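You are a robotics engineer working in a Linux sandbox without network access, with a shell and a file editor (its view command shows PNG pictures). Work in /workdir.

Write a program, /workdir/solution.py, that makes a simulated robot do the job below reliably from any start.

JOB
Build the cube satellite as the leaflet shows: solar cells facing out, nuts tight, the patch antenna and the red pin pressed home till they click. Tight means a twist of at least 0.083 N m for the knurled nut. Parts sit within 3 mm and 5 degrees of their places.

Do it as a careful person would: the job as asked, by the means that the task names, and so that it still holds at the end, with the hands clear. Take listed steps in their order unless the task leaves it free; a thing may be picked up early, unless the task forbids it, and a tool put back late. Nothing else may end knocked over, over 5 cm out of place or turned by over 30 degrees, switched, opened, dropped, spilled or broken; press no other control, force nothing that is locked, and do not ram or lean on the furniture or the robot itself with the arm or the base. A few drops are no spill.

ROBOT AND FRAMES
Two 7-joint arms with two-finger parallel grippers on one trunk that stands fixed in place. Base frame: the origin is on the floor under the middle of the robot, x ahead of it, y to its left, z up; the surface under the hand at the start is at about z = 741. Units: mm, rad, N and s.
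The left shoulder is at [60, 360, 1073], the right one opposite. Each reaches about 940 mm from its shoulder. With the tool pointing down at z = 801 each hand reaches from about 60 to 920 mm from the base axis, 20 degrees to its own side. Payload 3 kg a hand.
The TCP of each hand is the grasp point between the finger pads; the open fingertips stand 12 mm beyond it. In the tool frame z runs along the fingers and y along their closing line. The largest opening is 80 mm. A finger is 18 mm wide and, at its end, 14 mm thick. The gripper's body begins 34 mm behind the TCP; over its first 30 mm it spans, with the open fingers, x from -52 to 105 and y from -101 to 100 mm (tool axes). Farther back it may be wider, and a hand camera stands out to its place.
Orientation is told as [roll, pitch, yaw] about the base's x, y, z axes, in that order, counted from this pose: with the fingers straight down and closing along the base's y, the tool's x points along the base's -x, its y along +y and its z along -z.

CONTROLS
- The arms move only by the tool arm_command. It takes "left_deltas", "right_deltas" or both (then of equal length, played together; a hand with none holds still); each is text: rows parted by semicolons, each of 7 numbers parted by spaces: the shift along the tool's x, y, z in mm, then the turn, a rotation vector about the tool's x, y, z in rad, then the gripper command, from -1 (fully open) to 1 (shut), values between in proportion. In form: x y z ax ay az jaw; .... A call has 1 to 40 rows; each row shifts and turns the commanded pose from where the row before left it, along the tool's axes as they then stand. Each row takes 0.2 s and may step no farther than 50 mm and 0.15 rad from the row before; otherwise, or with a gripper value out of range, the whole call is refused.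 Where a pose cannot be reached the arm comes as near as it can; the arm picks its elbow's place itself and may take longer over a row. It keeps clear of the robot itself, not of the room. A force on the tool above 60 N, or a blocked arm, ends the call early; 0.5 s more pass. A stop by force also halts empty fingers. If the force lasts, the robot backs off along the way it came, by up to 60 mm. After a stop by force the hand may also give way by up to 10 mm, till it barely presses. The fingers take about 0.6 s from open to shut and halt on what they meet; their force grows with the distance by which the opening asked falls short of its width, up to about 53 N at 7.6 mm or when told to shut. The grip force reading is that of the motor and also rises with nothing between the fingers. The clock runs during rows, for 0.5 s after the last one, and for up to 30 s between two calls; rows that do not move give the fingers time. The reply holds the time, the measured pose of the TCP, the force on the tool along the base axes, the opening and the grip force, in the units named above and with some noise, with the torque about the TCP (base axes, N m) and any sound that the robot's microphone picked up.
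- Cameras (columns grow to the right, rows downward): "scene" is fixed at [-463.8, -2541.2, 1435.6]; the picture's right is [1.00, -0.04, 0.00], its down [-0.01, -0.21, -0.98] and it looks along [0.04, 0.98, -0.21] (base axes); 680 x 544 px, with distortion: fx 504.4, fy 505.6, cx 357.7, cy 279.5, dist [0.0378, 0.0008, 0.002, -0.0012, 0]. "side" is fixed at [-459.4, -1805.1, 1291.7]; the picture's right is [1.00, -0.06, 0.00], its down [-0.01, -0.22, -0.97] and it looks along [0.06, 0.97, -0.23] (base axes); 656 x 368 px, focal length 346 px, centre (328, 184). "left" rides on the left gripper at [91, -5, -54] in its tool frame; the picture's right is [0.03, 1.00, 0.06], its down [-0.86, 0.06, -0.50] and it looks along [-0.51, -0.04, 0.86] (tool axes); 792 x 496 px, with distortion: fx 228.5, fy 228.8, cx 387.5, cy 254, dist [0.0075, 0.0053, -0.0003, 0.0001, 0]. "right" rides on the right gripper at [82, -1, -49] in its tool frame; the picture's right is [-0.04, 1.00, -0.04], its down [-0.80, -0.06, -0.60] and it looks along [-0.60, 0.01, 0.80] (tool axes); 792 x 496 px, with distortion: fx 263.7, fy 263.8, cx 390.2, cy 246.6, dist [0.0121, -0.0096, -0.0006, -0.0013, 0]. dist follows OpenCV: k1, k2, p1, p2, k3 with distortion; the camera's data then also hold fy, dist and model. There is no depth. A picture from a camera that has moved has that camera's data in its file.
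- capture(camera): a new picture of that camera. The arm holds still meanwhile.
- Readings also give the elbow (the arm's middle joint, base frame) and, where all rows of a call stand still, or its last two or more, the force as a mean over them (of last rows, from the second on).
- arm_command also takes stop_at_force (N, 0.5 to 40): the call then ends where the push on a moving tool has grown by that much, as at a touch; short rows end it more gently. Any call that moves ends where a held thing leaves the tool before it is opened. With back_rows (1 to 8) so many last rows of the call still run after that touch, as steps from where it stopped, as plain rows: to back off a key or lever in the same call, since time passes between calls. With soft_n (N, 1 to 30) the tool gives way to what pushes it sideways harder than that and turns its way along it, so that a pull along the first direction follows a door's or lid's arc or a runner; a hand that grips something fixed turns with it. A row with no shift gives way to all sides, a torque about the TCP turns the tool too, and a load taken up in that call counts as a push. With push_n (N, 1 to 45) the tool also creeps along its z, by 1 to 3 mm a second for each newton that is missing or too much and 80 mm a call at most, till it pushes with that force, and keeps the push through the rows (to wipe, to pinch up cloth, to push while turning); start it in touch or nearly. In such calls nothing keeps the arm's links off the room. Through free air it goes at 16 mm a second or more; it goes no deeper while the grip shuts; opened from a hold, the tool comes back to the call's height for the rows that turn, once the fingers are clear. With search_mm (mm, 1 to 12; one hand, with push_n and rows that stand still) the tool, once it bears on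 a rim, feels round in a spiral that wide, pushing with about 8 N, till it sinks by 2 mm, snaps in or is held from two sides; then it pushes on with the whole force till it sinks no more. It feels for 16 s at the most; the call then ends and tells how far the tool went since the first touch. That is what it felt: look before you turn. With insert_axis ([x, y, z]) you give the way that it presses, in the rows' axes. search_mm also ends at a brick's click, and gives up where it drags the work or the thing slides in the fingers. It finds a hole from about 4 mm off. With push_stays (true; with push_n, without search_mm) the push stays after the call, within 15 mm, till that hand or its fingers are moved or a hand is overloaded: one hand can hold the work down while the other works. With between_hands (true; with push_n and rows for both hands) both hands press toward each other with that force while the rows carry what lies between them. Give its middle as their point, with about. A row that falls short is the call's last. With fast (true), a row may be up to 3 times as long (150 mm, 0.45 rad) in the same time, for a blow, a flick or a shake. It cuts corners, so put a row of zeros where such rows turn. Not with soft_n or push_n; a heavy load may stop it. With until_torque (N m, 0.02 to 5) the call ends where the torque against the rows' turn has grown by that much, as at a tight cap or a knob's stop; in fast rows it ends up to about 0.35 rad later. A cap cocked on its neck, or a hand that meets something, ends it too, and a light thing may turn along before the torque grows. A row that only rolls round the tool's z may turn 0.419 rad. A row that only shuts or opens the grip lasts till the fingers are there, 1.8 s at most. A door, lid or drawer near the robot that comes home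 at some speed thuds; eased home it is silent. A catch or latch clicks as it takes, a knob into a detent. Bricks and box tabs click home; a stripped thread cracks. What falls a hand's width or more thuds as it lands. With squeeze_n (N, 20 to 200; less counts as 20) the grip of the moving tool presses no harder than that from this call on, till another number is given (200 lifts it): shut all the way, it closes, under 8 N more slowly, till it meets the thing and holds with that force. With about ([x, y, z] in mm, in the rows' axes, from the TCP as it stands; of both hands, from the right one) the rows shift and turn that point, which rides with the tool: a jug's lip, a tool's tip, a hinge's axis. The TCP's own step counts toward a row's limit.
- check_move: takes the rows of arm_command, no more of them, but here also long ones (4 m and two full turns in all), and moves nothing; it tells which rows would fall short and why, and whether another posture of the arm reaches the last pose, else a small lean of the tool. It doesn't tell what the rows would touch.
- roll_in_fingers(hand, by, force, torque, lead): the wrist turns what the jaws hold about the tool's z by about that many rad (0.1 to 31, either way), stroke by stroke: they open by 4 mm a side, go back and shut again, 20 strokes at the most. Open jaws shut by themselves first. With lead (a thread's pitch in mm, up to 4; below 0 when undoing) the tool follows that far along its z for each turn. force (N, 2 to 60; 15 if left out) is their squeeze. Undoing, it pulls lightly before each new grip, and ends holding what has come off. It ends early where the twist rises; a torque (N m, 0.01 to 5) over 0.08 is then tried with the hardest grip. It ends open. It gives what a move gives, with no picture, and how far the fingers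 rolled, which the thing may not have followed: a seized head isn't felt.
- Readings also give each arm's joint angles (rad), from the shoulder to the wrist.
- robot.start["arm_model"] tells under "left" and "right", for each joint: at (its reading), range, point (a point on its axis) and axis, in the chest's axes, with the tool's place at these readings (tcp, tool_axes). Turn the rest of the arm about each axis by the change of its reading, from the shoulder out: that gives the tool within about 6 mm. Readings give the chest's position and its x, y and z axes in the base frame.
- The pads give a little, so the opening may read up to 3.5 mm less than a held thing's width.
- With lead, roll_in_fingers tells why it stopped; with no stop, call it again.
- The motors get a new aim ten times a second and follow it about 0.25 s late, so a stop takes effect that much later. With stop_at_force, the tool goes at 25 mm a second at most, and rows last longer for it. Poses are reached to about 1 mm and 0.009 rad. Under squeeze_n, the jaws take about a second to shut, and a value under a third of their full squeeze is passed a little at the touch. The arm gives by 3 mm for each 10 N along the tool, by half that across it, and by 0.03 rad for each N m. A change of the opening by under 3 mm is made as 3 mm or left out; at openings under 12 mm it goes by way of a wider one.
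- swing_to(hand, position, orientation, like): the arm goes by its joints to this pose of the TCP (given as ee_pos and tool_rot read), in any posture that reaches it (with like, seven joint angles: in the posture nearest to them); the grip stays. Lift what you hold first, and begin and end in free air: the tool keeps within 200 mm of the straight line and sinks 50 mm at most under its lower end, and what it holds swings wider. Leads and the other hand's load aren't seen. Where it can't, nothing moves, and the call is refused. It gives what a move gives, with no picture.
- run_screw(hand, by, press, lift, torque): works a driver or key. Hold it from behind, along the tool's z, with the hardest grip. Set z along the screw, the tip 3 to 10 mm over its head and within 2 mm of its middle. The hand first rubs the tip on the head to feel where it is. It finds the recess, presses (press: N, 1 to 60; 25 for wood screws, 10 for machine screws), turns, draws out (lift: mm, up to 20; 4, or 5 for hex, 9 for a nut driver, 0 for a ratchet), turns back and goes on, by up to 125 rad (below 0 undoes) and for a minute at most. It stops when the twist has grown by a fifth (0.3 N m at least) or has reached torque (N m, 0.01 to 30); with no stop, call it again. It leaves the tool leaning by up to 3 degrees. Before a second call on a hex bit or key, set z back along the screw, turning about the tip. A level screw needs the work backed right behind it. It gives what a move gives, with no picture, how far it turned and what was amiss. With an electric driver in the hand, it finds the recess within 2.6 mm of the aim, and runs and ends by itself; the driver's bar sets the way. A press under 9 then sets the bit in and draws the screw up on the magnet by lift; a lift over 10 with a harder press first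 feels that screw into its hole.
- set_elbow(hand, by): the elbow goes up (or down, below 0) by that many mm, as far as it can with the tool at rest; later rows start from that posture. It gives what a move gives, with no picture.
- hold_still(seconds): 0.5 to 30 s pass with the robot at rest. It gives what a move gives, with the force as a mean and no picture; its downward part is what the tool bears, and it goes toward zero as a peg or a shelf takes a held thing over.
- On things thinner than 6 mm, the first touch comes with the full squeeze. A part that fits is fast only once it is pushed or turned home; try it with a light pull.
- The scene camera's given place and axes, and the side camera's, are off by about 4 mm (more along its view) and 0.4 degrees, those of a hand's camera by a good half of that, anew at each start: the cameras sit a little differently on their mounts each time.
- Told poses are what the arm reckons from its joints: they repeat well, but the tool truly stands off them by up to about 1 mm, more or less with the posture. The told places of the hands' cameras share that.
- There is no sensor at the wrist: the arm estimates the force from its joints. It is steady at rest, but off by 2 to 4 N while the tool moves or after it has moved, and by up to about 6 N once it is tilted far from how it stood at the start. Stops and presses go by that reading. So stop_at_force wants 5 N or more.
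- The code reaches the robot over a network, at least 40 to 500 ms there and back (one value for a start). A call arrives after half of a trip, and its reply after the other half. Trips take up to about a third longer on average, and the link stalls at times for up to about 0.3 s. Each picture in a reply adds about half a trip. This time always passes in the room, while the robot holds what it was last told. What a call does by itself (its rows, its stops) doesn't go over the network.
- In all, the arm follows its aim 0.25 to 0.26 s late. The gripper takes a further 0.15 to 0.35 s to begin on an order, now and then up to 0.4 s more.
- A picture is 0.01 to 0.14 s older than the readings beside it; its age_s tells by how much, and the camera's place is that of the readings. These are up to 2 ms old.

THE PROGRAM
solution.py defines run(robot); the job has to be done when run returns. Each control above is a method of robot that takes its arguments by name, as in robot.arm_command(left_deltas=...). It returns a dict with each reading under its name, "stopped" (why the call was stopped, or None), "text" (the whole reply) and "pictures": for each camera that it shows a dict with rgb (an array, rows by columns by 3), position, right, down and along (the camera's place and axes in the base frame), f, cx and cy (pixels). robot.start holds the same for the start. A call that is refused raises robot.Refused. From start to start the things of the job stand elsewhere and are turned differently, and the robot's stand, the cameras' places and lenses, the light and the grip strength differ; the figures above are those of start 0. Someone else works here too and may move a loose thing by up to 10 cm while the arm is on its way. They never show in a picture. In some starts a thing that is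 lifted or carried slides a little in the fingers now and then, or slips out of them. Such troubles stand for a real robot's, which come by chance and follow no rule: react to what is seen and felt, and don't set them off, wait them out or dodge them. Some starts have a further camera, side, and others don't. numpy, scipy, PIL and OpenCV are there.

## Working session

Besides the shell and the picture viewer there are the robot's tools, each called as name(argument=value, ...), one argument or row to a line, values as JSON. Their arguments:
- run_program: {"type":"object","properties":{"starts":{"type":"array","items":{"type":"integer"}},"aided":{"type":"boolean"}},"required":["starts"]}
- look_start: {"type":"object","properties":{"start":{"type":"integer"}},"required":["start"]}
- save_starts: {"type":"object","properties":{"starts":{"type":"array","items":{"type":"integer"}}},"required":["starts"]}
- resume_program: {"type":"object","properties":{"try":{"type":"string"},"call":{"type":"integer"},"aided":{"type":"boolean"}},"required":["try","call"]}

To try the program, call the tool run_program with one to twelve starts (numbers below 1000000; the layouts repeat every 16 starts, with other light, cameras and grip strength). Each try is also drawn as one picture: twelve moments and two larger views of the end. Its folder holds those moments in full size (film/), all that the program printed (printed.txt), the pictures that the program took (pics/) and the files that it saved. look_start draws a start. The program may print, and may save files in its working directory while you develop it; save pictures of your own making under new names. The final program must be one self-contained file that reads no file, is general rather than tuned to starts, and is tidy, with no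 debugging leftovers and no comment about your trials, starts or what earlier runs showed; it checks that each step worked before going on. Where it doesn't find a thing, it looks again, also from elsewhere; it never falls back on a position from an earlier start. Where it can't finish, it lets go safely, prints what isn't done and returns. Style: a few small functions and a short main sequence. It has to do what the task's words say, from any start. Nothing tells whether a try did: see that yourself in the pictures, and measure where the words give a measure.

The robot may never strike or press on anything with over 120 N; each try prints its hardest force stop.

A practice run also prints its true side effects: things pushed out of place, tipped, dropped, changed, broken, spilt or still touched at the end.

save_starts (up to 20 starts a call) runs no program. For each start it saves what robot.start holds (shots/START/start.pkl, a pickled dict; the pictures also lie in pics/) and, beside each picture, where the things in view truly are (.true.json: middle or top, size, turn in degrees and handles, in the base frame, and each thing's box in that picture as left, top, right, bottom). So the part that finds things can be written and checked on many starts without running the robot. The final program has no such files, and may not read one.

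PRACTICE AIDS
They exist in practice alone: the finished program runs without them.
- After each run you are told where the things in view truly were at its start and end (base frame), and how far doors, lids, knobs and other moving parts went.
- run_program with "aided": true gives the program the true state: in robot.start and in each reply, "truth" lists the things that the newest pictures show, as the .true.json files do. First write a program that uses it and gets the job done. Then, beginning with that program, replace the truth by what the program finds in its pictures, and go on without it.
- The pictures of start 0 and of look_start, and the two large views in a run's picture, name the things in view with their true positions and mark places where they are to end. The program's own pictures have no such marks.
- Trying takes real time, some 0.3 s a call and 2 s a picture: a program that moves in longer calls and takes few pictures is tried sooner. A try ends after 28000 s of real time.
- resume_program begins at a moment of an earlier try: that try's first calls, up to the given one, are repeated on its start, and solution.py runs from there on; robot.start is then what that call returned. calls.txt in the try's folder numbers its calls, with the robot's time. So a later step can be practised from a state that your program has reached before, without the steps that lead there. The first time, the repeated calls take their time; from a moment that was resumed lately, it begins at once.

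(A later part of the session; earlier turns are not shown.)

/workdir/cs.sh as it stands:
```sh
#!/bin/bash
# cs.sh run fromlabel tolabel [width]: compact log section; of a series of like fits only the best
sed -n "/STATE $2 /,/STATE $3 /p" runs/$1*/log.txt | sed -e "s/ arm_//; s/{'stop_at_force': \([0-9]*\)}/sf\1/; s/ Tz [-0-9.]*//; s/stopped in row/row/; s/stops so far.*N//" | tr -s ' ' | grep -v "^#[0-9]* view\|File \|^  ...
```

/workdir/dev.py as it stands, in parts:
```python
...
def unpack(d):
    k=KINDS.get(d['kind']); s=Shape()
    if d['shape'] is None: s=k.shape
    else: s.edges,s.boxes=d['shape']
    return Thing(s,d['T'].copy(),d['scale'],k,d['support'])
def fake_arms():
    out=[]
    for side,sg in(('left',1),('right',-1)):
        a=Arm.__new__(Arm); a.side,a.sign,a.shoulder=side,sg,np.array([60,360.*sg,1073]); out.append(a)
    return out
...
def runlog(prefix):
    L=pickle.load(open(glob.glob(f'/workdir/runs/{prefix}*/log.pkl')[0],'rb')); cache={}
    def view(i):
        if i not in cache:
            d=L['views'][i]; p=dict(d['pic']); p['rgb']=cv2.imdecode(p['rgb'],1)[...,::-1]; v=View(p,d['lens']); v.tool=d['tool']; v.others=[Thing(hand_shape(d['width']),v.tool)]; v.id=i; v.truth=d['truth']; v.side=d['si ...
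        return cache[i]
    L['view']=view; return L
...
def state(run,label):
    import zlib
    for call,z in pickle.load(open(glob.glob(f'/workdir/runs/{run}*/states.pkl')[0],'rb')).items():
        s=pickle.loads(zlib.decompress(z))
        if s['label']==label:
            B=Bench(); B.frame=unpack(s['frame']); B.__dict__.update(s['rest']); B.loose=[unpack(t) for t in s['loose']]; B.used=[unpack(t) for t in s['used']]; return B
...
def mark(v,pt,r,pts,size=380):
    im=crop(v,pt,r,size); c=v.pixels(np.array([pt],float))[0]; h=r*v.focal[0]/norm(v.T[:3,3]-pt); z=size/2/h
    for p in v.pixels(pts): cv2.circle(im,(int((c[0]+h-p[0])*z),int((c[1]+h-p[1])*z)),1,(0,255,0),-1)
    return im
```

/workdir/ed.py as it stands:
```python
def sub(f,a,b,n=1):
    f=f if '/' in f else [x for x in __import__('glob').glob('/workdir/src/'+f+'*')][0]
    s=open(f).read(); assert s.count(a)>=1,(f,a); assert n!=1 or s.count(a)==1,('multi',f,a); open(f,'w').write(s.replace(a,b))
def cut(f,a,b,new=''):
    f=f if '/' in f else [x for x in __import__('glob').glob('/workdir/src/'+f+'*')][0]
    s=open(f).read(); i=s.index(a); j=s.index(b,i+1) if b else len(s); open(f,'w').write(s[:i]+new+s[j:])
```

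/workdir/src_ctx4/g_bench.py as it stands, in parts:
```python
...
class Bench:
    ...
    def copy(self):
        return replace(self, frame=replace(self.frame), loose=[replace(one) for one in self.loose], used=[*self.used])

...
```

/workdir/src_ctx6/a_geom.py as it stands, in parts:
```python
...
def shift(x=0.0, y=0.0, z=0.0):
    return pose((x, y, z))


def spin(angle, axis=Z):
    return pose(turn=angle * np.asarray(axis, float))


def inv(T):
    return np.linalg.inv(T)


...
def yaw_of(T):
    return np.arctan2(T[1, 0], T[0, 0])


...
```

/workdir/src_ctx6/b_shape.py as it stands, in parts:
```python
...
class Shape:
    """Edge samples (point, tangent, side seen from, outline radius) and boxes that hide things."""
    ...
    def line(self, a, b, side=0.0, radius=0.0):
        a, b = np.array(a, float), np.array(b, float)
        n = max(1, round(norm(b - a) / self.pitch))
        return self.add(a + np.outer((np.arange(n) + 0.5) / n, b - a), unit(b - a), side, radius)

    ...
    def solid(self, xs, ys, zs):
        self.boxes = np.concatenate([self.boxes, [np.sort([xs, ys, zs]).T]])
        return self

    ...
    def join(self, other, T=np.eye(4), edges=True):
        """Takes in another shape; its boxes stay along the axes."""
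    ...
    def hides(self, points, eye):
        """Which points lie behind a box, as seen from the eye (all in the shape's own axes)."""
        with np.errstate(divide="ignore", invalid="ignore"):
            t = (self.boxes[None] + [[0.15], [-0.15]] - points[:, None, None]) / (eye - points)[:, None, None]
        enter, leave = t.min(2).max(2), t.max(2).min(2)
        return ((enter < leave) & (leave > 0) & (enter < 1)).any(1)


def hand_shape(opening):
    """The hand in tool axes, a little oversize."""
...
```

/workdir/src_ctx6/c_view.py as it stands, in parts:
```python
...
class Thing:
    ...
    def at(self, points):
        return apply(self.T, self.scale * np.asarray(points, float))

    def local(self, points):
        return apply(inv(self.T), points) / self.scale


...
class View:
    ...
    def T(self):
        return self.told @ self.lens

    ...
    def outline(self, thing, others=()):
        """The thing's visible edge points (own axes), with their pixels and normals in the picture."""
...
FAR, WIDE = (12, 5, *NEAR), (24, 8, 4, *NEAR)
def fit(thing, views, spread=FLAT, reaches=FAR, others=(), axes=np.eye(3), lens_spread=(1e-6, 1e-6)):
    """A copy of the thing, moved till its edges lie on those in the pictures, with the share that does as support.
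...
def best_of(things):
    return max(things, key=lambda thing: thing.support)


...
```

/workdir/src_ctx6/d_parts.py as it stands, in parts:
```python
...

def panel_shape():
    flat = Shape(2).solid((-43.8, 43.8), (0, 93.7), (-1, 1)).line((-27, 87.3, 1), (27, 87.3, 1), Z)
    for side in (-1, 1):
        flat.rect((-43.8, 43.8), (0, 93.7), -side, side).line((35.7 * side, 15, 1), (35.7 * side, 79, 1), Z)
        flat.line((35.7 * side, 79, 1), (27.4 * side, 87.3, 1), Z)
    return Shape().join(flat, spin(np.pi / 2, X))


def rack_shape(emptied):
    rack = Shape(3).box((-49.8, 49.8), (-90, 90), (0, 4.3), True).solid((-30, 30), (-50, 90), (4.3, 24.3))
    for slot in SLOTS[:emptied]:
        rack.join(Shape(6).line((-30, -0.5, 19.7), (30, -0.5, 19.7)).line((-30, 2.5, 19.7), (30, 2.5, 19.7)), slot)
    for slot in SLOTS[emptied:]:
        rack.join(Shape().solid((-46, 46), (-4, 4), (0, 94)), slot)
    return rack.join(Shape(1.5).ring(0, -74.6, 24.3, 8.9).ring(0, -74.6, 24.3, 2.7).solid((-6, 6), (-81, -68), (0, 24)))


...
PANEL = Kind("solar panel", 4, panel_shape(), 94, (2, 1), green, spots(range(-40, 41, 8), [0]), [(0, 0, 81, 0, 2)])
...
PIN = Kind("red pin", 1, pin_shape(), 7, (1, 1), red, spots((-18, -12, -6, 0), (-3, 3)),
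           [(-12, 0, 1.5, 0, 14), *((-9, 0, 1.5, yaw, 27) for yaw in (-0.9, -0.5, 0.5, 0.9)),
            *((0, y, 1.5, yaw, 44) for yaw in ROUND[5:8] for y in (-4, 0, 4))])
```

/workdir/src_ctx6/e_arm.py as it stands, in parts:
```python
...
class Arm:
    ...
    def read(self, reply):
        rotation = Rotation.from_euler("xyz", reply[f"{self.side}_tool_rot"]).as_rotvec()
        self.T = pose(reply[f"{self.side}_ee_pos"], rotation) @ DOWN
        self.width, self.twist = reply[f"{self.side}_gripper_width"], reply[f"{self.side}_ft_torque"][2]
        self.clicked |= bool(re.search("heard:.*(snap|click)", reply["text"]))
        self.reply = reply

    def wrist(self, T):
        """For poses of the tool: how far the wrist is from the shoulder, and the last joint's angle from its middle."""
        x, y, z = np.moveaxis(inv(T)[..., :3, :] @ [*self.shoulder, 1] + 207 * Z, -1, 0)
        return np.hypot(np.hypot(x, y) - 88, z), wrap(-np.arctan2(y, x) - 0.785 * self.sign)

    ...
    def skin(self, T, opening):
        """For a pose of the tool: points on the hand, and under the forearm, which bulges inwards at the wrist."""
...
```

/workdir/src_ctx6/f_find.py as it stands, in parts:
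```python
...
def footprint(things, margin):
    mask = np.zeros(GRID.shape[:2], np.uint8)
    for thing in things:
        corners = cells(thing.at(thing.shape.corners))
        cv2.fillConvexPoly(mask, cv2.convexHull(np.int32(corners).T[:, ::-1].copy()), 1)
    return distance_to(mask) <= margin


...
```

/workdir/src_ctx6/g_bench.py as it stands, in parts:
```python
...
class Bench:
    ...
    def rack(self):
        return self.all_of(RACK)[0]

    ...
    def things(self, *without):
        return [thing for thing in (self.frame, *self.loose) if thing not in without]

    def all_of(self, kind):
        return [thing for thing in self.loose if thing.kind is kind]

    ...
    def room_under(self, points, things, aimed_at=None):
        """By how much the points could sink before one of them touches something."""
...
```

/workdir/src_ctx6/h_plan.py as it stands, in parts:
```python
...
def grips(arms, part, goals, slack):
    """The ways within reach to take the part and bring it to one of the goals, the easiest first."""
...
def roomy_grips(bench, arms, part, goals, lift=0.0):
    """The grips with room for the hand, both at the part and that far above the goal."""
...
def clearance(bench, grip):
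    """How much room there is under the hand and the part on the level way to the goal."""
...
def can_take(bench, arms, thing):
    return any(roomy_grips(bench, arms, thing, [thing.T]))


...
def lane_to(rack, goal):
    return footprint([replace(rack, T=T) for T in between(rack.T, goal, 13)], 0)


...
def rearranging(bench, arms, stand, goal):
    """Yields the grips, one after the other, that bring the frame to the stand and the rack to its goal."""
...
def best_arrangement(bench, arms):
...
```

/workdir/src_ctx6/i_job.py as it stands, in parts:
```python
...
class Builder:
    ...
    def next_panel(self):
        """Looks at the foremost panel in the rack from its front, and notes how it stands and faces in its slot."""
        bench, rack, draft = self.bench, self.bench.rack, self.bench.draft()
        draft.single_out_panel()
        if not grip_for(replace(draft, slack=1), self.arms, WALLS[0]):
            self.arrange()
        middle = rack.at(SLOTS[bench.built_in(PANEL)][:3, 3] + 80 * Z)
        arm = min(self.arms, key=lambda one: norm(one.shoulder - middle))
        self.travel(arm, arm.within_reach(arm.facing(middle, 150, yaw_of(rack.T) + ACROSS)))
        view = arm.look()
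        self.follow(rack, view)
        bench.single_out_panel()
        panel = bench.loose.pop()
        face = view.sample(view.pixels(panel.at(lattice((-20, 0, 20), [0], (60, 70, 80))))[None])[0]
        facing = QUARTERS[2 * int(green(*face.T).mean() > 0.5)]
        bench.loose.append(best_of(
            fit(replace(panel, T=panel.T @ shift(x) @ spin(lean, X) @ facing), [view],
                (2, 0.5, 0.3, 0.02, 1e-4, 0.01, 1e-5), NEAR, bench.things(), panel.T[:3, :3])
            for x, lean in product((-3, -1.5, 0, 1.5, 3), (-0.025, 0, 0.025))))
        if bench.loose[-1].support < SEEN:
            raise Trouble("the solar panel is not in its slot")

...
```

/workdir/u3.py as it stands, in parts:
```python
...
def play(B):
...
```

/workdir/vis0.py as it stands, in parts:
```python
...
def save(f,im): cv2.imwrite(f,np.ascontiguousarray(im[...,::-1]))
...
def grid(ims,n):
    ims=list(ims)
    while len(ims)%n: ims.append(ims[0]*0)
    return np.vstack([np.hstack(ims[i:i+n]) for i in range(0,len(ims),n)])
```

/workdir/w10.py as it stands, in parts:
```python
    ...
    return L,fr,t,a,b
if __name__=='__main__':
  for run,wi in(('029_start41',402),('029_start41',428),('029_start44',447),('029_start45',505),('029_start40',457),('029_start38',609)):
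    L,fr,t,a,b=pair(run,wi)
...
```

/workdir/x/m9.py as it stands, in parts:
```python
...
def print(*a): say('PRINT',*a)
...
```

View /workdir/v/t.png

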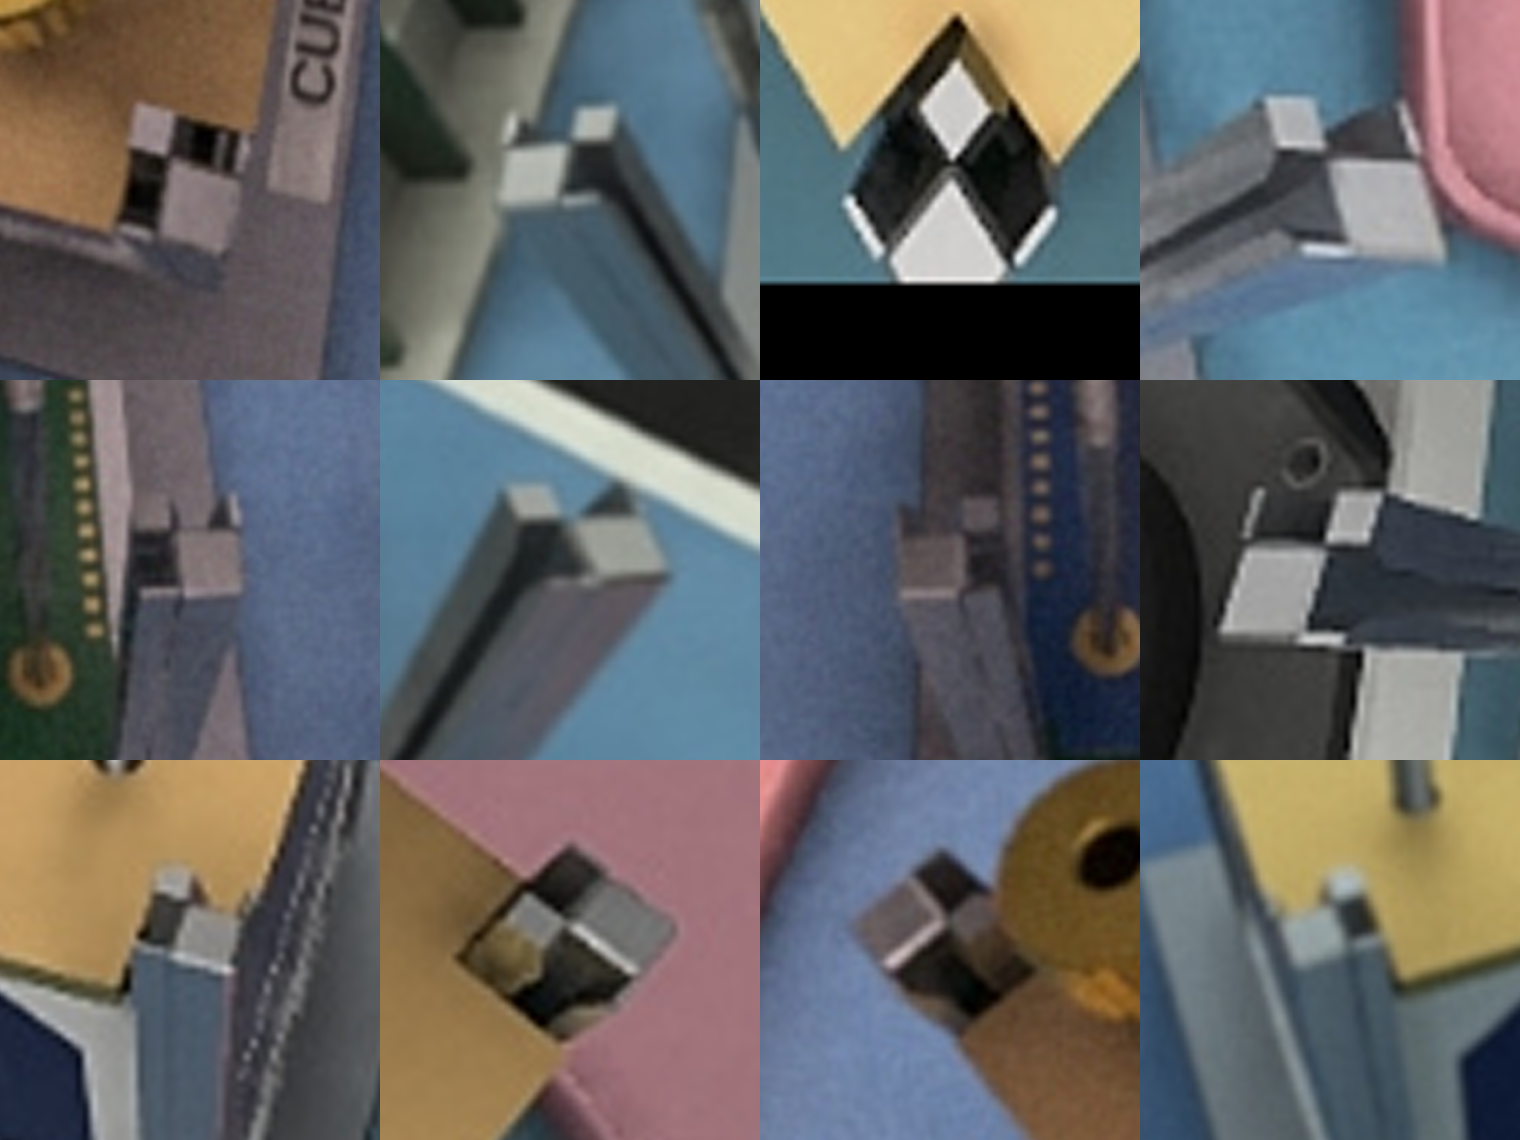

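```bash
cd /workdir && export OMP_NUM_THREADS=1 && cat > w11.py <<'E'
from dev import *
def new_panel():
    flat = Shape(2).solid((-43.9, 43.9), (0, 93.7), (-1, 1)).line((-27, 87.3, 1), (27, 87.3, 1), Z)
    for side, radius in product((-1, 1), (-1, 1)):
        flat.line((42.9 * side, 2, 0), (42.9 * side, 92, 0), radius=radius)
        flat.line((-42, 46.85 + 45.85 * side, 0), (42, 46.85 + 45.85 * side, 0), radius=radius)
    for side in (-1, 1):
        flat.line((35.7 * side, 15, 1), (35.7 * side, 79, 1), Z).line((35.7 * side, 79, 1), (27.4 * side, 87.3, 1), Z)
    return Shape().join(flat, spin(np.pi / 2, X))
NP=new_panel()
def cases(run,kind):
    L=runlog(run); last=-9
    for i,f in enumerate(L['fits']):
        if f['who']=='watch' and L['fits'][i+1]['thing']['kind']==kind:
            g=L['fits'][i+1]; fr=unpack(f['thing']); t=unpack(g['given'])
            if g['views'][0]-last>2:
                a,b=[L['view'](k) for k in g['views']]; b.lens=b.lens.copy(); b.others.append(Thing(hand_shape(L['views'][a.id]['width']),a.tool)); fit(fr,[b],np.full(7,1e-6),lens_spread=(2,0.004))
                yield fr,t,a,b
            last=g['views'][0]
if __name__=='__main__':
  for run in sys.argv[1:]:
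    for fr,t,a,b in cases(run,'solar panel'):
        ax=a.tool[:3,:3]; s=''
        for shape in(PANEL.shape,NP):
            t=replace(t,shape=shape)
            r=fit(t,[a,b],(1,1,.3,.005,.005,.02,1e-5),FAR[1:],axes=ax)
            c=[[-43,0,0],[43,0,0]]; d=(r.at(c)-t.at(c))@ax
            s+=' | n %3d %3d sup %.2f x %5.2f y %5.2f %5.2f'%(len(a.outline(t)[0]),len(b.outline(t)[0]),r.support,d[:,0].mean(),*d[:,1])
        print(run[-2:],a.id,a.side[0],s)
E
python3 w11.py 029_start{38,39,40,41,43,44,45,47,48}
```

```text
38 49 r  | n  64 254 sup 0.76 x -0.05 y -0.34 -0.17 | n 179 160 sup 0.81 x -0.08 y -0.36 -0.03
38 52 r  | n  64  76 sup 0.67 x -0.45 y -0.26  0.32 | n 179  72 sup 0.67 x -0.13 y  0.00  0.35
38 55 r  | n  65 252 sup 0.82 x  0.35 y  0.15  0.04 | n 180 157 sup 0.80 x  0.34 y -0.10 -0.03
38 58 r  | n 185  77 sup 0.57 x -0.03 y  0.27  0.82 | n 240  73 sup 0.67 x  0.16 y  0.22  0.36
38 74 r  | n 116  78 sup 0.61 x -0.08 y -0.02 -0.20 | n 175  74 sup 0.63 x  0.08 y -0.11 -0.19
39 53 r  | n  65  75 sup 0.76 x -0.06 y  0.40 -0.19 | n 180  72 sup 0.75 x  0.21 y  0.34 -0.33
39 56 r  | n  64 258 sup 0.54 x -0.23 y -1.33  0.22 | n 178 163 sup 0.61 x -0.34 y  0.40  0.09
39 59 r  | n 180 252 sup 0.62 x  0.14 y -0.10 -0.24 | n 234 157 sup 0.66 x -0.06 y -0.15  0.26
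39 62 r  | n 180  78 sup 0.45 x  0.74 y  0.86  0.32 | n 235  74 sup 0.55 x  0.83 y  0.89  0.24
40 64 r  | n 180  76 sup 0.73 x -0.04 y -0.48 -0.76 | n 191  73 sup 0.75 x  0.08 y -0.69 -0.40
40 67 r  | n 182 257 sup 0.75 x -0.57 y -0.21 -1.01 | n 192 162 sup 0.69 x -0.66 y -0.48 -0.57
40 70 r  | n  64 255 sup 0.81 x -0.19 y -0.29 -0.14 | n 134 159 sup 0.78 x -0.26 y -0.46  0.00
40 73 r  | n 181  77 sup 0.80 x  0.25 y -0.23 -0.41 | n 235  73 sup 0.80 x  0.07 y -0.25 -0.33
41 49 r  | n  64 260 sup 0.74 x -0.48 y -0.04 -0.14 | n 177 165 sup 0.78 x -0.43 y -0.54 -0.32
41 52 r  | n  64 250 sup 0.71 x  0.09 y -0.05 -0.03 | n 177 155 sup 0.73 x  0.03 y -0.21  0.01
41 55 r  | n  64  79 sup 0.63 x -0.59 y  0.83  1.87 | n 177 121 sup 0.70 x -0.44 y -0.60 -0.02
41 58 r  | n 184  75 sup 0.71 x  1.35 y -0.17 -0.40 | n 239  71 sup 0.71 x  1.70 y -0.21 -0.25
43 41 r  | n  66  78 sup 0.80 x -0.34 y  0.07  0.07 | n 180  74 sup 0.80 x -0.20 y  0.18  0.29
43 44 r  | n  66 259 sup 0.77 x -0.62 y  0.09  0.01 | n 180 164 sup 0.83 x -0.62 y  0.54  0.25
43 47 r  | n  66 253 sup 0.71 x  0.03 y -0.02  0.14 | n 181 158 sup 0.74 x -0.09 y  0.07  0.34
43 50 r  | n 186  76 sup 0.68 x -0.66 y  0.47  0.29 | n 239  72 sup 0.69 x -0.33 y  0.37  0.28
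44 57 r  | n 185 259 sup 0.70 x -0.40 y -0.47 -0.14 | n 240 164 sup 0.76 x -0.43 y -0.41 -0.18
44 60 r  | n 184 252 sup 0.63 x  0.56 y -0.49 -0.32 | n 240 157 sup 0.70 x  0.45 y -0.53 -0.13
44 63 r  | n 185  78 sup 0.58 x  0.14 y  0.09 -0.29 | n 240  74 sup 0.58 x  0.28 y  0.09 -0.32
44 66 r  | n  64  77 sup 0.78 x -0.76 y -0.27 -0.22 | n 178  73 sup 0.76 x -0.43 y -0.60 -0.58
45 50 r  | n  83  69 sup 0.78 x  1.02 y  0.29 -0.21 | n 138  19 sup 0.78 x -0.00 y  0.37 -0.26
45 53 r  | n 128  78 sup 0.69 x -0.27 y  0.17 -0.31 | n 181  74 sup 0.70 x -0.18 y  0.21 -0.30
45 56 r  | n  93 218 sup 0.68 x -0.69 y -0.12 -0.46 | n 148 126 sup 0.70 x -0.09 y  0.01  0.42
45 59 r  | n  69 258 sup 0.69 x -0.52 y  0.35  0.33 | n 181 163 sup 0.71 x -0.60 y  0.55  0.30
47 52 r  | n  92  78 sup 0.80 x -0.90 y -0.55 -0.82 | n 149  74 sup 0.86 x -1.02 y -0.51 -0.92
47 55 r  | n 128 258 sup 0.72 x -0.58 y -0.59 -0.79 | n 183 163 sup 0.74 x -0.64 y -0.55 -0.91
47 58 r  | n  86 238 sup 0.69 x -0.17 y -0.15 -0.67 | n 143  98 sup 0.80 x -0.10 y -0.13 -0.69
47 61 r  | n 128  71 sup 0.71 x -0.93 y -0.28 -0.36 | n 183  68 sup 0.72 x -1.62 y -0.29 -0.48
48 45 r  | n 181 262 sup 0.85 x  0.38 y -1.33 -0.42 | n 234 212 sup 0.83 x  0.42 y -1.22 -0.43
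48 48 r  | n 182 246 sup 0.80 x  0.63 y -1.24 -0.34 | n 236 151 sup 0.83 x  0.35 y -1.11 -0.37
48 51 r  | n 183  32 sup 0.70 x  0.05 y -1.50 -0.55 | n 235 120 sup 0.77 x -0.12 y -1.35 -0.55
```

```bash
cd /workdir && export OMP_NUM_THREADS=1 && cat > w9.py <<'E'
from w11 import *
ims=[]
for fr,t,a,b in list(cases('029_start38','solar panel'))[2:4]:
    t=replace(t,shape=NP); e=t.shape.edges; P=t.at(e[:,:3])
    print(len(P),[ (~o.shape.hides(o.local(P),o.local(b.T[:3,3]))).sum() for o in b.others],t.local(b.T[:3,3]),t.shape.boxes)
    for v in (a,b): ims.append(mark(v,t.at([0,0,40]),80,t.at(v.outline(t)[0]),380))
save('v/t.png',grid(ims,4))
E
python3 w9.py
```

```text
451 [np.int64(451), np.int64(401)] [ 112.036 -257.649  136.523] [[[-43.9  -1.    0. ]
  [ 43.9   1.   93.7]]]
451 [np.int64(451), np.int64(409)] [ 69.816 365.036 135.703] [[[-43.9  -1.    0. ]
  [ 43.9   1.   93.7]]]
```

View /workdir/v/t.png

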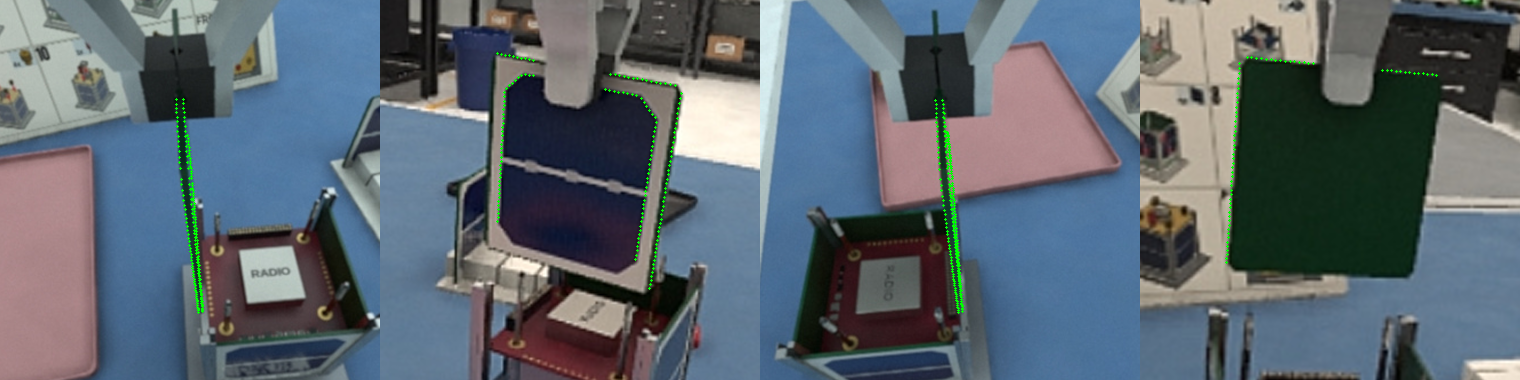

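```bash
cd /workdir && export OMP_NUM_THREADS=1 && sed -i 's/solid((-43.9, 43.9), (0, 93.7), (-1, 1))/solid((-43, 43), (0.9, 92.8), (-1, 1))/' w11.py && python3 - <<'E'
s=open('w11.py').read()
s=s.replace("for shape in(PANEL.shape,NP):\n            t=replace(t,shape=shape)\n            r=fit(t,[a,b],(1,1,.3,.005,.005,.02,1e-5),FAR[1:],axes=ax)",
"""for k in(0,1):
            t=replace(t,shape=NP)
            r=fit(t,[a,b],(1,1,.3,.005,.005,.02,1e-5),FAR[1:],axes=ax) if not k else best_of(fit(replace(t,T=shift(z=-sunk)@a.tool@spin(tilt,Y)@inv(a.tool)@t.T),[a,b],(1,.7,3,.02,.04,.02,1e-5),FAR[1:],axes=ax) for sunk,tilt in product((0,3,6,9),(-.07,0,.07)))""").replace("y %5.2f %5.2f'","y %5.2f %5.2f z %5.2f'").replace("*d[:,1])","*d[:,1],d[:,2].mean())")
open('w11.py','w').write(s)
E
python3 w11.py 029_start{38,39,40,41,43,44,45,47,48}
```

```text
38 49 r  | n 180 247 sup 0.80 x -0.06 y -0.38 -0.04 z  0.01 | n 180 247 sup 0.79 x -0.08 y -0.38 -0.07 z  0.02
38 52 r  | n 180 159 sup 0.62 x -0.11 y  0.01  0.35 z  0.01 | n 180 159 sup 0.77 x  0.12 y  0.02  0.35 z  2.54
38 55 r  | n 180 244 sup 0.75 x  0.40 y  0.52 -0.03 z -0.20 | n 180 244 sup 0.77 x  0.31 y -0.01 -0.06 z -0.42
38 58 r  | n 241 160 sup 0.73 x  0.21 y  0.23  0.41 z  0.06 | n 241 160 sup 0.77 x  0.11 y  0.21  0.10 z  0.25
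38 74 r  | n 178 161 sup 0.60 x  0.17 y -0.09 -0.22 z -0.01 | n 178 161 sup 0.81 x -0.02 y -0.04 -0.17 z  6.16
39 53 r  | n 180 159 sup 0.74 x  0.06 y  0.31 -0.31 z  0.10 | n 180 159 sup 0.76 x -0.13 y  0.28 -0.34 z  0.61
39 56 r  | n 178 250 sup 0.51 x -0.29 y  0.40  0.11 z -0.01 | n 178 250 sup 0.64 x -0.29 y  0.42  0.04 z  4.23
39 59 r  | n 234 244 sup 0.62 x -0.05 y -0.16  0.29 z  0.04 | n 234 244 sup 0.64 x  0.07 y -0.17  0.29 z  0.78
39 62 r  | n 235 161 sup 0.50 x  0.33 y  0.87  0.20 z  0.00 | n 235 161 sup 0.69 x  0.42 y  0.74  0.24 z  7.30
40 64 r  | n 236 160 sup 0.79 x  0.26 y -0.49 -0.57 z  0.05 | n 236 160 sup 0.80 x  0.22 y -0.58 -0.46 z  0.18
40 67 r  | n 237 249 sup 0.75 x -0.56 y -0.28 -0.49 z -0.03 | n 237 249 sup 0.74 x -0.34 y -0.43 -0.52 z -0.11
40 70 r  | n 179 246 sup 0.77 x -0.18 y -0.46  0.04 z  0.05 | n 179 246 sup 0.77 x -0.04 y -0.49 -0.00 z  0.11
40 73 r  | n 235 160 sup 0.82 x  0.06 y -0.27 -0.37 z -0.19 | n 235 160 sup 0.81 x  0.16 y -0.28 -0.32 z -0.66
41 49 r  | n 177 252 sup 0.77 x -0.49 y -0.52 -0.30 z  0.02 | n 177 252 sup 0.77 x -0.41 y -0.55 -0.41 z  0.23
41 52 r  | n 177 242 sup 0.72 x  0.03 y -0.21  0.01 z -0.02 | n 177 242 sup 0.73 x  0.11 y -0.20  0.04 z -0.08
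41 55 r  | n 177 163 sup 0.72 x -0.43 y -0.61 -0.04 z  0.12 | n 177 163 sup 0.72 x -0.27 y -0.59 -0.07 z  0.93
41 58 r  | n 239 158 sup 0.72 x  1.58 y -0.18 -0.24 z  0.05 | n 239 158 sup 0.72 x  1.44 y -0.25 -0.30 z  0.21
43 41 r  | n 180 161 sup 0.83 x -0.17 y  0.18  0.28 z  0.07 | n 180 161 sup 0.83 x -0.18 y  0.18  0.29 z  0.13
43 44 r  | n 180 251 sup 0.77 x -0.62 y  0.53  0.25 z -0.10 | n 180 251 sup 0.78 x -0.62 y  0.54  0.28 z -0.29
43 47 r  | n 181 245 sup 0.67 x -0.06 y  0.08  0.33 z -0.04 | n 181 245 sup 0.70 x -0.02 y -0.02  0.35 z -0.90
43 50 r  | n 239 159 sup 0.75 x -0.28 y  0.37  0.28 z  0.06 | n 239 159 sup 0.74 x -0.24 y  0.40  0.28 z  0.21
44 57 r  | n 240 251 sup 0.74 x -0.43 y -0.41 -0.19 z  0.04 | n 240 251 sup 0.73 x -0.27 y -0.38 -0.12 z  1.31
44 60 r  | n 240 244 sup 0.66 x  0.53 y -0.53 -0.11 z  0.01 | n 240 244 sup 0.68 x  0.53 y -0.52  0.04 z  1.64
44 63 r  | n 240 161 sup 0.55 x  0.34 y  0.08 -0.32 z  0.02 | n 240 161 sup 0.69 x  0.20 y -1.10 -0.24 z  8.52
44 66 r  | n 178 160 sup 0.81 x -0.16 y -0.54 -0.58 z  0.16 | n 178 160 sup 0.81 x -0.14 y -0.54 -0.58 z  0.50
45 50 r  | n 138 151 sup 0.83 x -0.14 y  0.36 -0.20 z -0.10 | n 138 151 sup 0.84 x -0.05 y  0.41 -0.11 z -0.35
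45 53 r  | n 182 161 sup 0.73 x -0.29 y  0.21 -0.30 z -0.03 | n 182 161 sup 0.74 x -0.28 y  0.24 -0.30 z  0.12
45 56 r  | n 150 213 sup 0.68 x -0.63 y -0.20 -0.49 z  0.07 | n 150 213 sup 0.69 x -0.31 y -0.22 -0.45 z  0.26
45 59 r  | n 181 250 sup 0.70 x -0.53 y  0.57  0.31 z  0.22 | n 181 250 sup 0.75 x -0.57 y  0.53  0.32 z  0.98
47 52 r  | n 151 161 sup 0.85 x -0.84 y -0.50 -0.92 z  0.13 | n 151 161 sup 0.85 x -0.64 y -0.48 -1.03 z  0.44
47 55 r  | n 184 250 sup 0.74 x -0.55 y -0.54 -0.89 z  0.07 | n 184 250 sup 0.73 x -0.39 y -0.59 -1.02 z  0.42
47 58 r  | n 145 230 sup 0.74 x -0.34 y -0.15 -0.66 z  0.10 | n 145 230 sup 0.80 x -0.15 y -0.20 -0.73 z  1.53
47 61 r  | n 184 155 sup 0.74 x -1.54 y -0.30 -0.46 z  0.02 | n 184 155 sup 0.74 x -1.28 y -0.35 -0.51 z  0.03
48 45 r  | n 235 254 sup 0.85 x  0.41 y -1.21 -0.43 z -0.08 | n 235 254 sup 0.86 x  0.35 y -1.13 -0.48 z -0.16
48 48 r  | n 237 238 sup 0.78 x  0.42 y -1.13 -0.37 z  0.05 | n 237 238 sup 0.80 x  0.16 y -1.15 -0.40 z  0.54
48 51 r  | n 236 162 sup 0.77 x -0.12 y -1.49 -0.55 z  0.05 | n 236 162 sup 0.79 x -0.15 y -1.48 -0.60 z  4.56
```

```bash
cd /workdir && export OMP_NUM_THREADS=1 && python3 - <<'E'
from ed import *
cut('d_','def panel_shape','def rack_shape','''def panel_shape():
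    flat = Shape(2).solid((-43, 43), (0.9, 92.8), (-1, 1)).line((-27, 87.3, 1), (27, 87.3, 1), Z)
    for side, y in (-1, 1), (1, 92.7):
        flat.line((35.7 * side, 15, 1), (35.7 * side, 79, 1), Z).line((35.7 * side, 79, 1), (27.4 * side, 87.3, 1), Z)
        for radius in (-1, 1):
            flat.line((42.9 * side, 2, 0), (42.9 * side, 92, 0), radius=radius).line((-42, y, 0), (42, y, 0), radius=radius)
    return Shape().join(flat, spin(np.pi / 2, X))


''')
E
./cs.sh 029_start39 step15 step16 | grep "fit\|PRINT" | head -14; ./cs.sh 029_start47 step15 step16 | grep "fit\|PRINT" | head -8; echo; ./cs.sh 029_start37 survey arranged | head -40
```

```text
 fit 438 follow red pin [85] sup 0.59 at [ 857.78 -376.8 738.83] -88.3 moved [2.39 0.91 0.01] [-0. -0. -3.89]
 fit 440 follow red pin [86] sup 0.54 at [ 718.35 -531.42 738.82] -41.2 moved [-0.38 -2.15 -0.01] [ 0. -0. -1.78]
 fit 442 follow red pin [87] sup 0.53 at [ 718.72 -531.49 738.81] -41.8 moved [ 0.32 0.19 -0.01] [ 0. 0. -0.65]
PRINT Looking again, as a thing slipped from the fingers
 fit 443 follow red pin [92] sup 0.55 at [ 554.71 -147. 738.76] 4.2 moved [ 0.08 -0.18 -0.01] [-0. 0. 2.92]
 fit 445 firm red pin [93] sup 0.43 at [686.15 -45.9 891.63] -130.0 moved [ 0. -0.27 0.01] [ 0.07 0.01 -0.07]
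 fit 452 follow frame [93] sup 0.43 at [648.25 -38.29 739.14] 78.2 moved [-0.04 -1.18 0.55] [ 0. 0. -0.09]
 fit 457 watch frame [94] sup 0.55 at [648.25 -38.29 739.14] 78.2 moved [0. 0. 0.] [ 0. 0. -0.]
 fit 458 firm red pin [93, 94] sup 0.51 at [687.01 -46. 892.22] -123.8 moved [-0.58 -0.33 -0.85] [ 0.04 0.03 -0.04]
 fit 461 best_slid red pin [93, 94] sup 0.65 at [687.83 -46.25 890.81] 171.9 moved [-0.45 -0.25 -2.51] [ 0.08 1.86 -0.13]
 fit 471 firm red pin [95] sup 0.61 at [688.01 -47.01 892.22] -126.5 moved [-0.09 -0.05 -0.09] [-0.07 -0.01 0.09]
 fit 472 follow frame [95] sup 0.41 at [647.97 -38.25 739.28] 78.1 moved [-0.02 0.28 0.14] [ 0. -0. -0.06]
 fit 483 watch frame [96] sup 0.54 at [647.97 -38.25 739.28] 78.1 moved [0. 0. 0.] [0. 0. 0.]
 fit 484 firm red pin [95, 96] sup 0.60 at [687.84 -47.02 892.17] -143.4 moved [-0.04 -0. 0.07] [-0.06 -0.03 0.07]
 fit 402 follow red pin [76] sup 0.48 at [621.92 170.33 744.85] -67.4 moved [0.17 0.26 0. ] [ 0. 0. -1.18]
 fit 404 firm red pin [77] sup 0.46 at [688.07 -1.51 901.62] -83.6 moved [0.24 0.45 0.2 ] [-0.26 -0. 0.29]
 fit 406 follow frame [77] sup 0.34 at [672.73 30.68 745.24] 15.9 moved [0.31 0.3 0.66] [ 0. -0. 0.14]
PRINT Looking again, as the frame is not where it was expected
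 fit 416 firm red pin [82] sup 0.49 at [688.34 -0.82 899.95] -11.4 moved [0.21 0.09 0.18] [-0. 0. 0.]
 fit 418 follow frame [82] sup 0.37 at [672.63 30.69 745.15] 15.7 moved [ 0.53 -0.26 0.55] [0. 0. 0.01]
PRINT Looking again, as the frame is not where it was expected
 fit 428 firm red pin [87] sup 0.52 at [689.73 -1.25 903.36] 10.2 moved [0.27 0.11 0.23] [ 0.07 0.01 -0.09]

=== STATE survey call 31 t 62.3 46.4 real 213
#32 l [681.9 86.2 915.7] F [-0.7 1.8 2.5] w 79.9 0.0 
 fit 5 follow frame [16] sup 0.83 at [704.98 77.45 750.23] -110.6 moved [-0.27 0.41 0.09] [-0. -0. 0.05]
#34 l [682.7 86.1 896.5] F [-1.5 2.6 0.6] w 76.9 0.0 
#35 l sf10 [682.9 86.1 871. ] F [-1.6 1. 1.5] w 76.9 0.2 
#36 l {'squeeze_n': 200} [683. 86.5 870.8] F [-1.3 2. 3.4] w 68.3 38.4 
#37 l [694.6 512.9 964.1] F [-2.7 -0.5 -8.8] w 68.3 37.8 
#38 l [698.5 677.5 963.2] F [-2.2 1.1 -8.9] w 68.3 37.6 
#39 l sf12 [699.4 677.6 896.6] F [-1.1 1.8 -8.3] w 68.3 38.3 row 3 (left hand): FORCE
#40 l [698.2 677.4 896.7] F [-0.7 1.2 1.1] w 76.2 0.0 
#41 l [698.2 677.6 946.5] F [-1.3 1.9 1.6] w 76.2 0.1 
#42 l [698.2 677.6 946.5] F [-1.3 1.9 1.4] w 79.9 0.1 
 fit 12 follow frame [17] sup 0.23 at [734.31 660.19 750.15] -110.2 moved [ 4.12 16.85 0.01] [-0. -0. 0.46]
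PRINT Looking again, as the frame is not where it was expected
#44 l [704. 368.2 991.5] F [-1.7 1.5 0.3] w 79.9 0.1 
#46 l [ 697.5 86.2 1011.9] F [-2.6 1.6 2.3] w 79.9 0.0 
#48 l [ 420. 480.1 1079.9] F [-1.7 0.7 1.2] w 79.9 0.1 
#49 r [ 685.8 -328.9 989.6] F [-0.8 2. 0.9] w 79.9 0.1 
#51 r [ 680.4 -50.7 1011.2] F [-1.4 0.5 1.4] w 79.9 0.0 
#53 r [ 421.6 -481.6 1077.2] F [0. 1.8 0.6] w 79.9 0.0 
#54 l [718.3 -68.7 819.3] F [-1.3 2.6 2.3] w 46.9 0.0 
 fit 17 follow rack [22] sup 0.80 at [791.66 -73.04 750.23] -93.0 moved [-0.53 0.34 -0.12] [ 0. -0. 0.84]
#56 l [718.6 -68.8 800.6] F [-0.2 1. 0.2] w 25.1 0.0 
#57 l sf10 [718.7 -68.5 775.9] F [-1.1 2.6 2.4] w 25.1 0.0 
#58 l {'squeeze_n': 200} [718.7 -68.4 776.1] F [-0.9 2.6 2.5] w 17.5 38.3 
#59 l [752.6 -6.8 775.6] F [-2.1 1. 3. ] w 17.5 38.1 
#60 l [752.5 -6.8 776.7] F [-1.7 1.9 1.4] w 25.4 0.2 
#61 l [752.5 -6.6 826.2] F [-1.6 1.5 2.6] w 25.4 0.1 
#62 l [752.5 -6.7 826.2] F [-1.6 1.4 2.6] w 79.9 0.1 
 fit 20 follow rack [23] sup 0.80 at [770.59 -77.51 749.97] -165.0 moved [-0.69 -0.33 -0.16] [ 0. -0. 0.82]
#64 l [698. 678.1 915.3] F [-1.1 1.9 1.5] w 79.9 0.1 
 fit 27 follow frame [24] sup 0.23 at [734.41 660.58 750.15] -110.5 moved [ 3.73 16.81 0.01] [-0. -0. 0.18]
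PRINT Looking again, as the frame is not where it was expected
#66 l [702.6 268.3 993. ] F [-2.8 1.8 1.4] w 79.9 0.1 
#68 l [ 675.6 -1.4 1010.8] F [-0.7 1.7 1.1] w 79.9 0.0 
#70 l [ 419.4 480.1 1080. ] F [-0.4 1.1 1.1] w 79.9 0.0 
#71 r [ 686.4 -429.9 991.5] F [-0.2 0.5 1.9] w 79.9 0.0 
#73 r [ 681.5 -150.5 1009.5] F [-0.8 1.2 0.5] w 79.9 0.0 
#75 r [ 420.5 -481. 1079.9] F [1.3 0.4 1.9] w 79.9 0.1 
#76 l [698.6 678.4 915.4] F [-0.8 0.8 1.7] w 79.9 0.1 
```

```bash
cd /workdir && export OMP_NUM_THREADS=1 && ./cs.sh 029_start46 survey arranged | head -24; cat u3.py; cat > w9.py <<'E'
from dev import *
A=fake_arms(); B=state('029_start46','survey')
stand,goal=best_arrangement(B,A); print(B.frame.T[:3,3],stand[:3,3],goal[:3,3],np.degrees([yaw_of(B.frame.T),yaw_of(stand),yaw_of(goal)]))
for g in rearranging(B,A,stand,goal):
    print(g.part.kind.name,g.arm.side,g.goal[:3,3],g.tool[:3,2],g.cost,g.arm.wrist(g.part.T@g.tool),B.room_under(g.skin(g.part.T),B.things(),g.part)); g.part.T=g.goal
E
python3 w9.py
```

```text
=== STATE survey call 31 t 56.2 42.2 real 164
#32 l [ 420.3 480.3 1079.9] F [ 1. 1.7 -1.7] w 80.1 0.1 
#33 r [672. -33.6 806.5] F [ 0.4 0.8 -0.7] w 73.1 0.2 
 fit 4 follow red pin [16] sup 0.63 at [672.79 -33.61 747.96] 102.8 moved [ 0.25 -0.57 -0.03] [ 0. -0. 1.67]
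#35 r [672.5 -33. 786.8] F [ 0.2 -0.7 0.4] w 51.0 0.2 
#36 r sf10 [673.2 -33.3 761.2] F [ 0.3 -0.1 2.3] w 51.0 0.0 
#37 r {'squeeze_n': 200} [673.2 -33.3 761.3] F [0.2 0. 2.3] w 41.6 29.8 
#38 r [ 619.9 -179.5 780.6] F [1.6 0.6 0.5] w 41.6 30.1 
#39 r sf12 [ 619.7 -179.9 761.2] F [-1. 2. 1.1] w 41.6 29.5 
#40 r [ 619.7 -179.9 761.2] F [-1.1 1.7 1.1] w 50.4 0.1 
#41 r [ 619.7 -179. 811.1] F [-0.8 0.2 0.1] w 50.4 0.0 
#42 r [ 619.7 -179. 811. ] F [-0.9 0.1 0. ] w 80.1 0.1 
 fit 7 follow red pin [17] sup 0.51 at [ 621.63 -181.53 748.08] -125.2 moved [ 0.36 2.21 -0.03] [-0. 0. -1.31]
#44 r [ 733.1 -234.5 817.5] F [-2. 0.1 1.8] w 47.1 0.1 
 fit 9 follow rack [18] sup 0.84 at [ 802.61 -213.99 748.07] -73.0 moved [-0.62 0.3 -0.14] [ 0. -0. 0.35]
#46 r [ 733.5 -234.7 798.5] F [-1.6 -0.4 0.8] w 25.0 0.0 
#47 r sf10 [ 734. -235.1 772.9] F [-0.7 0. 2.2] w 25.0 0.1 
#48 r {'squeeze_n': 200} [ 734. -234.9 773. ] F [-0.5 0.6 2.1] w 17.2 30.1 
#49 r [ 702.1 -250.4 773.2] F [3.5 0.8 0.7] w 16.9 30.0 
#50 r [ 702.1 -250.3 773.1] F [0.2 0.8 0.8] w 25.0 0.0 
#51 r [ 701.6 -250.7 823. ] F [-0.1 1.6 -0.3] w 25.0 0.1 
#52 r [ 701.7 -250.5 822.8] F [-0.2 0.5 -0.1] w 79.8 0.1 
 fit 14 follow rack [19] sup 0.82 at [ 767.41 -216.49 748.09] -62.9 moved [16.56 3.44 -0.01] [-0. -0. -3.59]
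PRINT Looking again, as there is no way to bring the frame to a better place
from dev import *
import time
A=fake_arms()
def outl(im,t,c):
    cs=cells(t.at(t.shape.corners)); cv2.polylines(im,[cv2.convexHull(np.int32(cs).T[:,::-1].copy())],True,c)
def d(g): return '--' if g is None else '%s%.0f'%(g.arm.side[0],g.cost)
def play(B):
    t0=time.time(); row=[]; ok=True
    im=np.zeros(B.mat.shape+(3,),np.uint8); im[B.mat]=(0,0,90); im[B.ground>0]=(70,70,70)
    for t in B.things(): outl(im,t,(255,255,0))
    try:
        plan=best_arrangement(B,A); row+=['%.0fs'%(time.time()-t0),str(shoulder_distances(A,plan[0][None]).T[0].round())]; home=B.rack.T
        for g in rearranging(B,A,*plan):
            g.part.T=g.goal; outl(im,g.part,(255,0,255)); row+=['>'+g.part.kind.name[:3],d(g)]
        outl(im,B.frame,(0,255,0)); outl(im,B.rack,(255,0,0)); row+=['|']
        for st in STACK+WALLS+TOP:
            if st.kind is PANEL: B.single_out_panel()
            for g in tidying(B,A) if st.kind is DECK else []: g.part.T=g.goal; outl(im,g.part,(255,128,0)); row+=['<'+g.part.kind.name[:3],d(g)]
            g=grip_for(B,A,st)
            if not g:
                g=regrip(B,A,st); p=g.part; p.T=g.goal; outl(im,p,(0,255,255)); row+=['>',d(g)]; g=grip_for(B,A,st)
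            if g.cost>3.5: row+=[st.kind.name[:2]+':'+d(g)]
            B.build_in(g.part,B.seat_at(g.goal))
    except Trouble as e: row+=['TROUBLE',str(e)]; ok=False
    return ok,' '.join(row)+' %.0fs'%(time.time()-t0),im[::-1,::-1][20:-20,110:-110]
if __name__=='__main__':
    ims=[]
    for n in [int(a) for a in sys.argv[1:]] or [0]+STARTS:
        ok,row,im=play(cached_bench(n)); print(n,row,flush=True); ims.append(im)
    save('v/t.png',grid(ims,4))
[885.73  -20.558 748.106] [670.    -30.    748.106] [ 756.    -204.     748.106] [ 66.169  81.169 -49.341]
red pin right [ 620.    -180.     748.106] [-0. -0. -1.] 0.6146362864270559 (np.float64(614.6362864270559), np.float64(1.3413160784270923)) 1.3318216687144968
rack right [ 756.    -204.     748.106] [ 0.     0.309 -0.951] 11.683643496516835 (np.float64(552.616005878577), np.float64(0.6529598189366639)) 6.482925094423431
frame left [670.    -30.    748.106] [ 0.035 -0.587 -0.809] 12.185138896607942 (np.float64(694.9162194129466), np.float64(2.2445966527971137)) 3.558544244770021
```

```bash
cd /workdir && export OMP_NUM_THREADS=1 && cat > w9.py <<'E'
from u3 import *
B=state('029_start46','survey')
stand,goal=best_arrangement(B,A)
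B.all_of(PIN)[0].T=shift(621.6,-181.5,748.08)@spin(np.radians(-125.2))
B.rack.T=shift(767.41,-216.49,748.09)@spin(np.radians(-62.9))
print('lane',(footprint([B.frame],3)&lane_to(B.rack,goal)).any(),'take frame',can_take(B,A,B.frame),'take rack',can_take(B,A,B.rack))
for g in list(roomy_grips(B,A,B.rack,[goal]))[:10]: print(g.arm.side,g.width,g.tool[:3,3],g.tool[:3,2],g.cost,clearance(B,g))
rows=[]
for g in grips(A,B.rack,[goal],0): rows.append((min((round(float(B.room_under(g.skin(B.rack.T),[t] if t else [],B.rack)),1),t.kind.name[:4] if t else '') for t in B.things()+[None]),g.arm.side,round(g.width),g.tool[:3,2].round(2).tolist(),g.tool[:3,1].round(2).tolist()))
for r in sorted(rows)[-8:]: print(r)
ok,row,im=play(B); print(row); save('v/t.png',cv2.resize(im,None,fx=2,fy=2,interpolation=0))
E
python3 w9.py
```

```text
lane False take frame True take rack True
right 17.029773382366336 [  0.    -72.57   24.837] [ 0.     0.309 -0.951] 11.654405683629221 -11.01597854542797
right 17.029773382366336 [  0.    -72.57   25.422] [ 0.118  0.439 -0.891] 13.806627388359116 -11.01597854542797
((-9.3, 'rack'), 'right', 17, [-0.29, 0.51, -0.81], [0.87, 0.5, 0.0])
((-9.3, 'rack'), 'right', 17, [0.29, 0.51, -0.81], [0.87, -0.5, 0.0])
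((-6.1, ''), 'right', 17, [-0.12, 0.44, -0.89], [-0.97, -0.26, 0.0])
((-2.7, 'rack'), 'right', 17, [-0.35, 0.61, -0.71], [0.87, 0.5, 0.0])
((-2.7, 'rack'), 'right', 17, [0.35, 0.61, -0.71], [0.87, -0.5, 0.0])
((4.9, ''), 'right', 17, [0.0, 0.45, -0.89], [-1.0, 0.0, 0.0])
((4.9, ''), 'right', 17, [0.12, 0.44, -0.89], [-0.97, 0.26, 0.0])
((6.5, 'rack'), 'right', 17, [0.0, 0.31, -0.95], [-1.0, 0.0, 0.0])
457s [727. 707.] TROUBLE there is no way to bring the frame to a better place 475s
```

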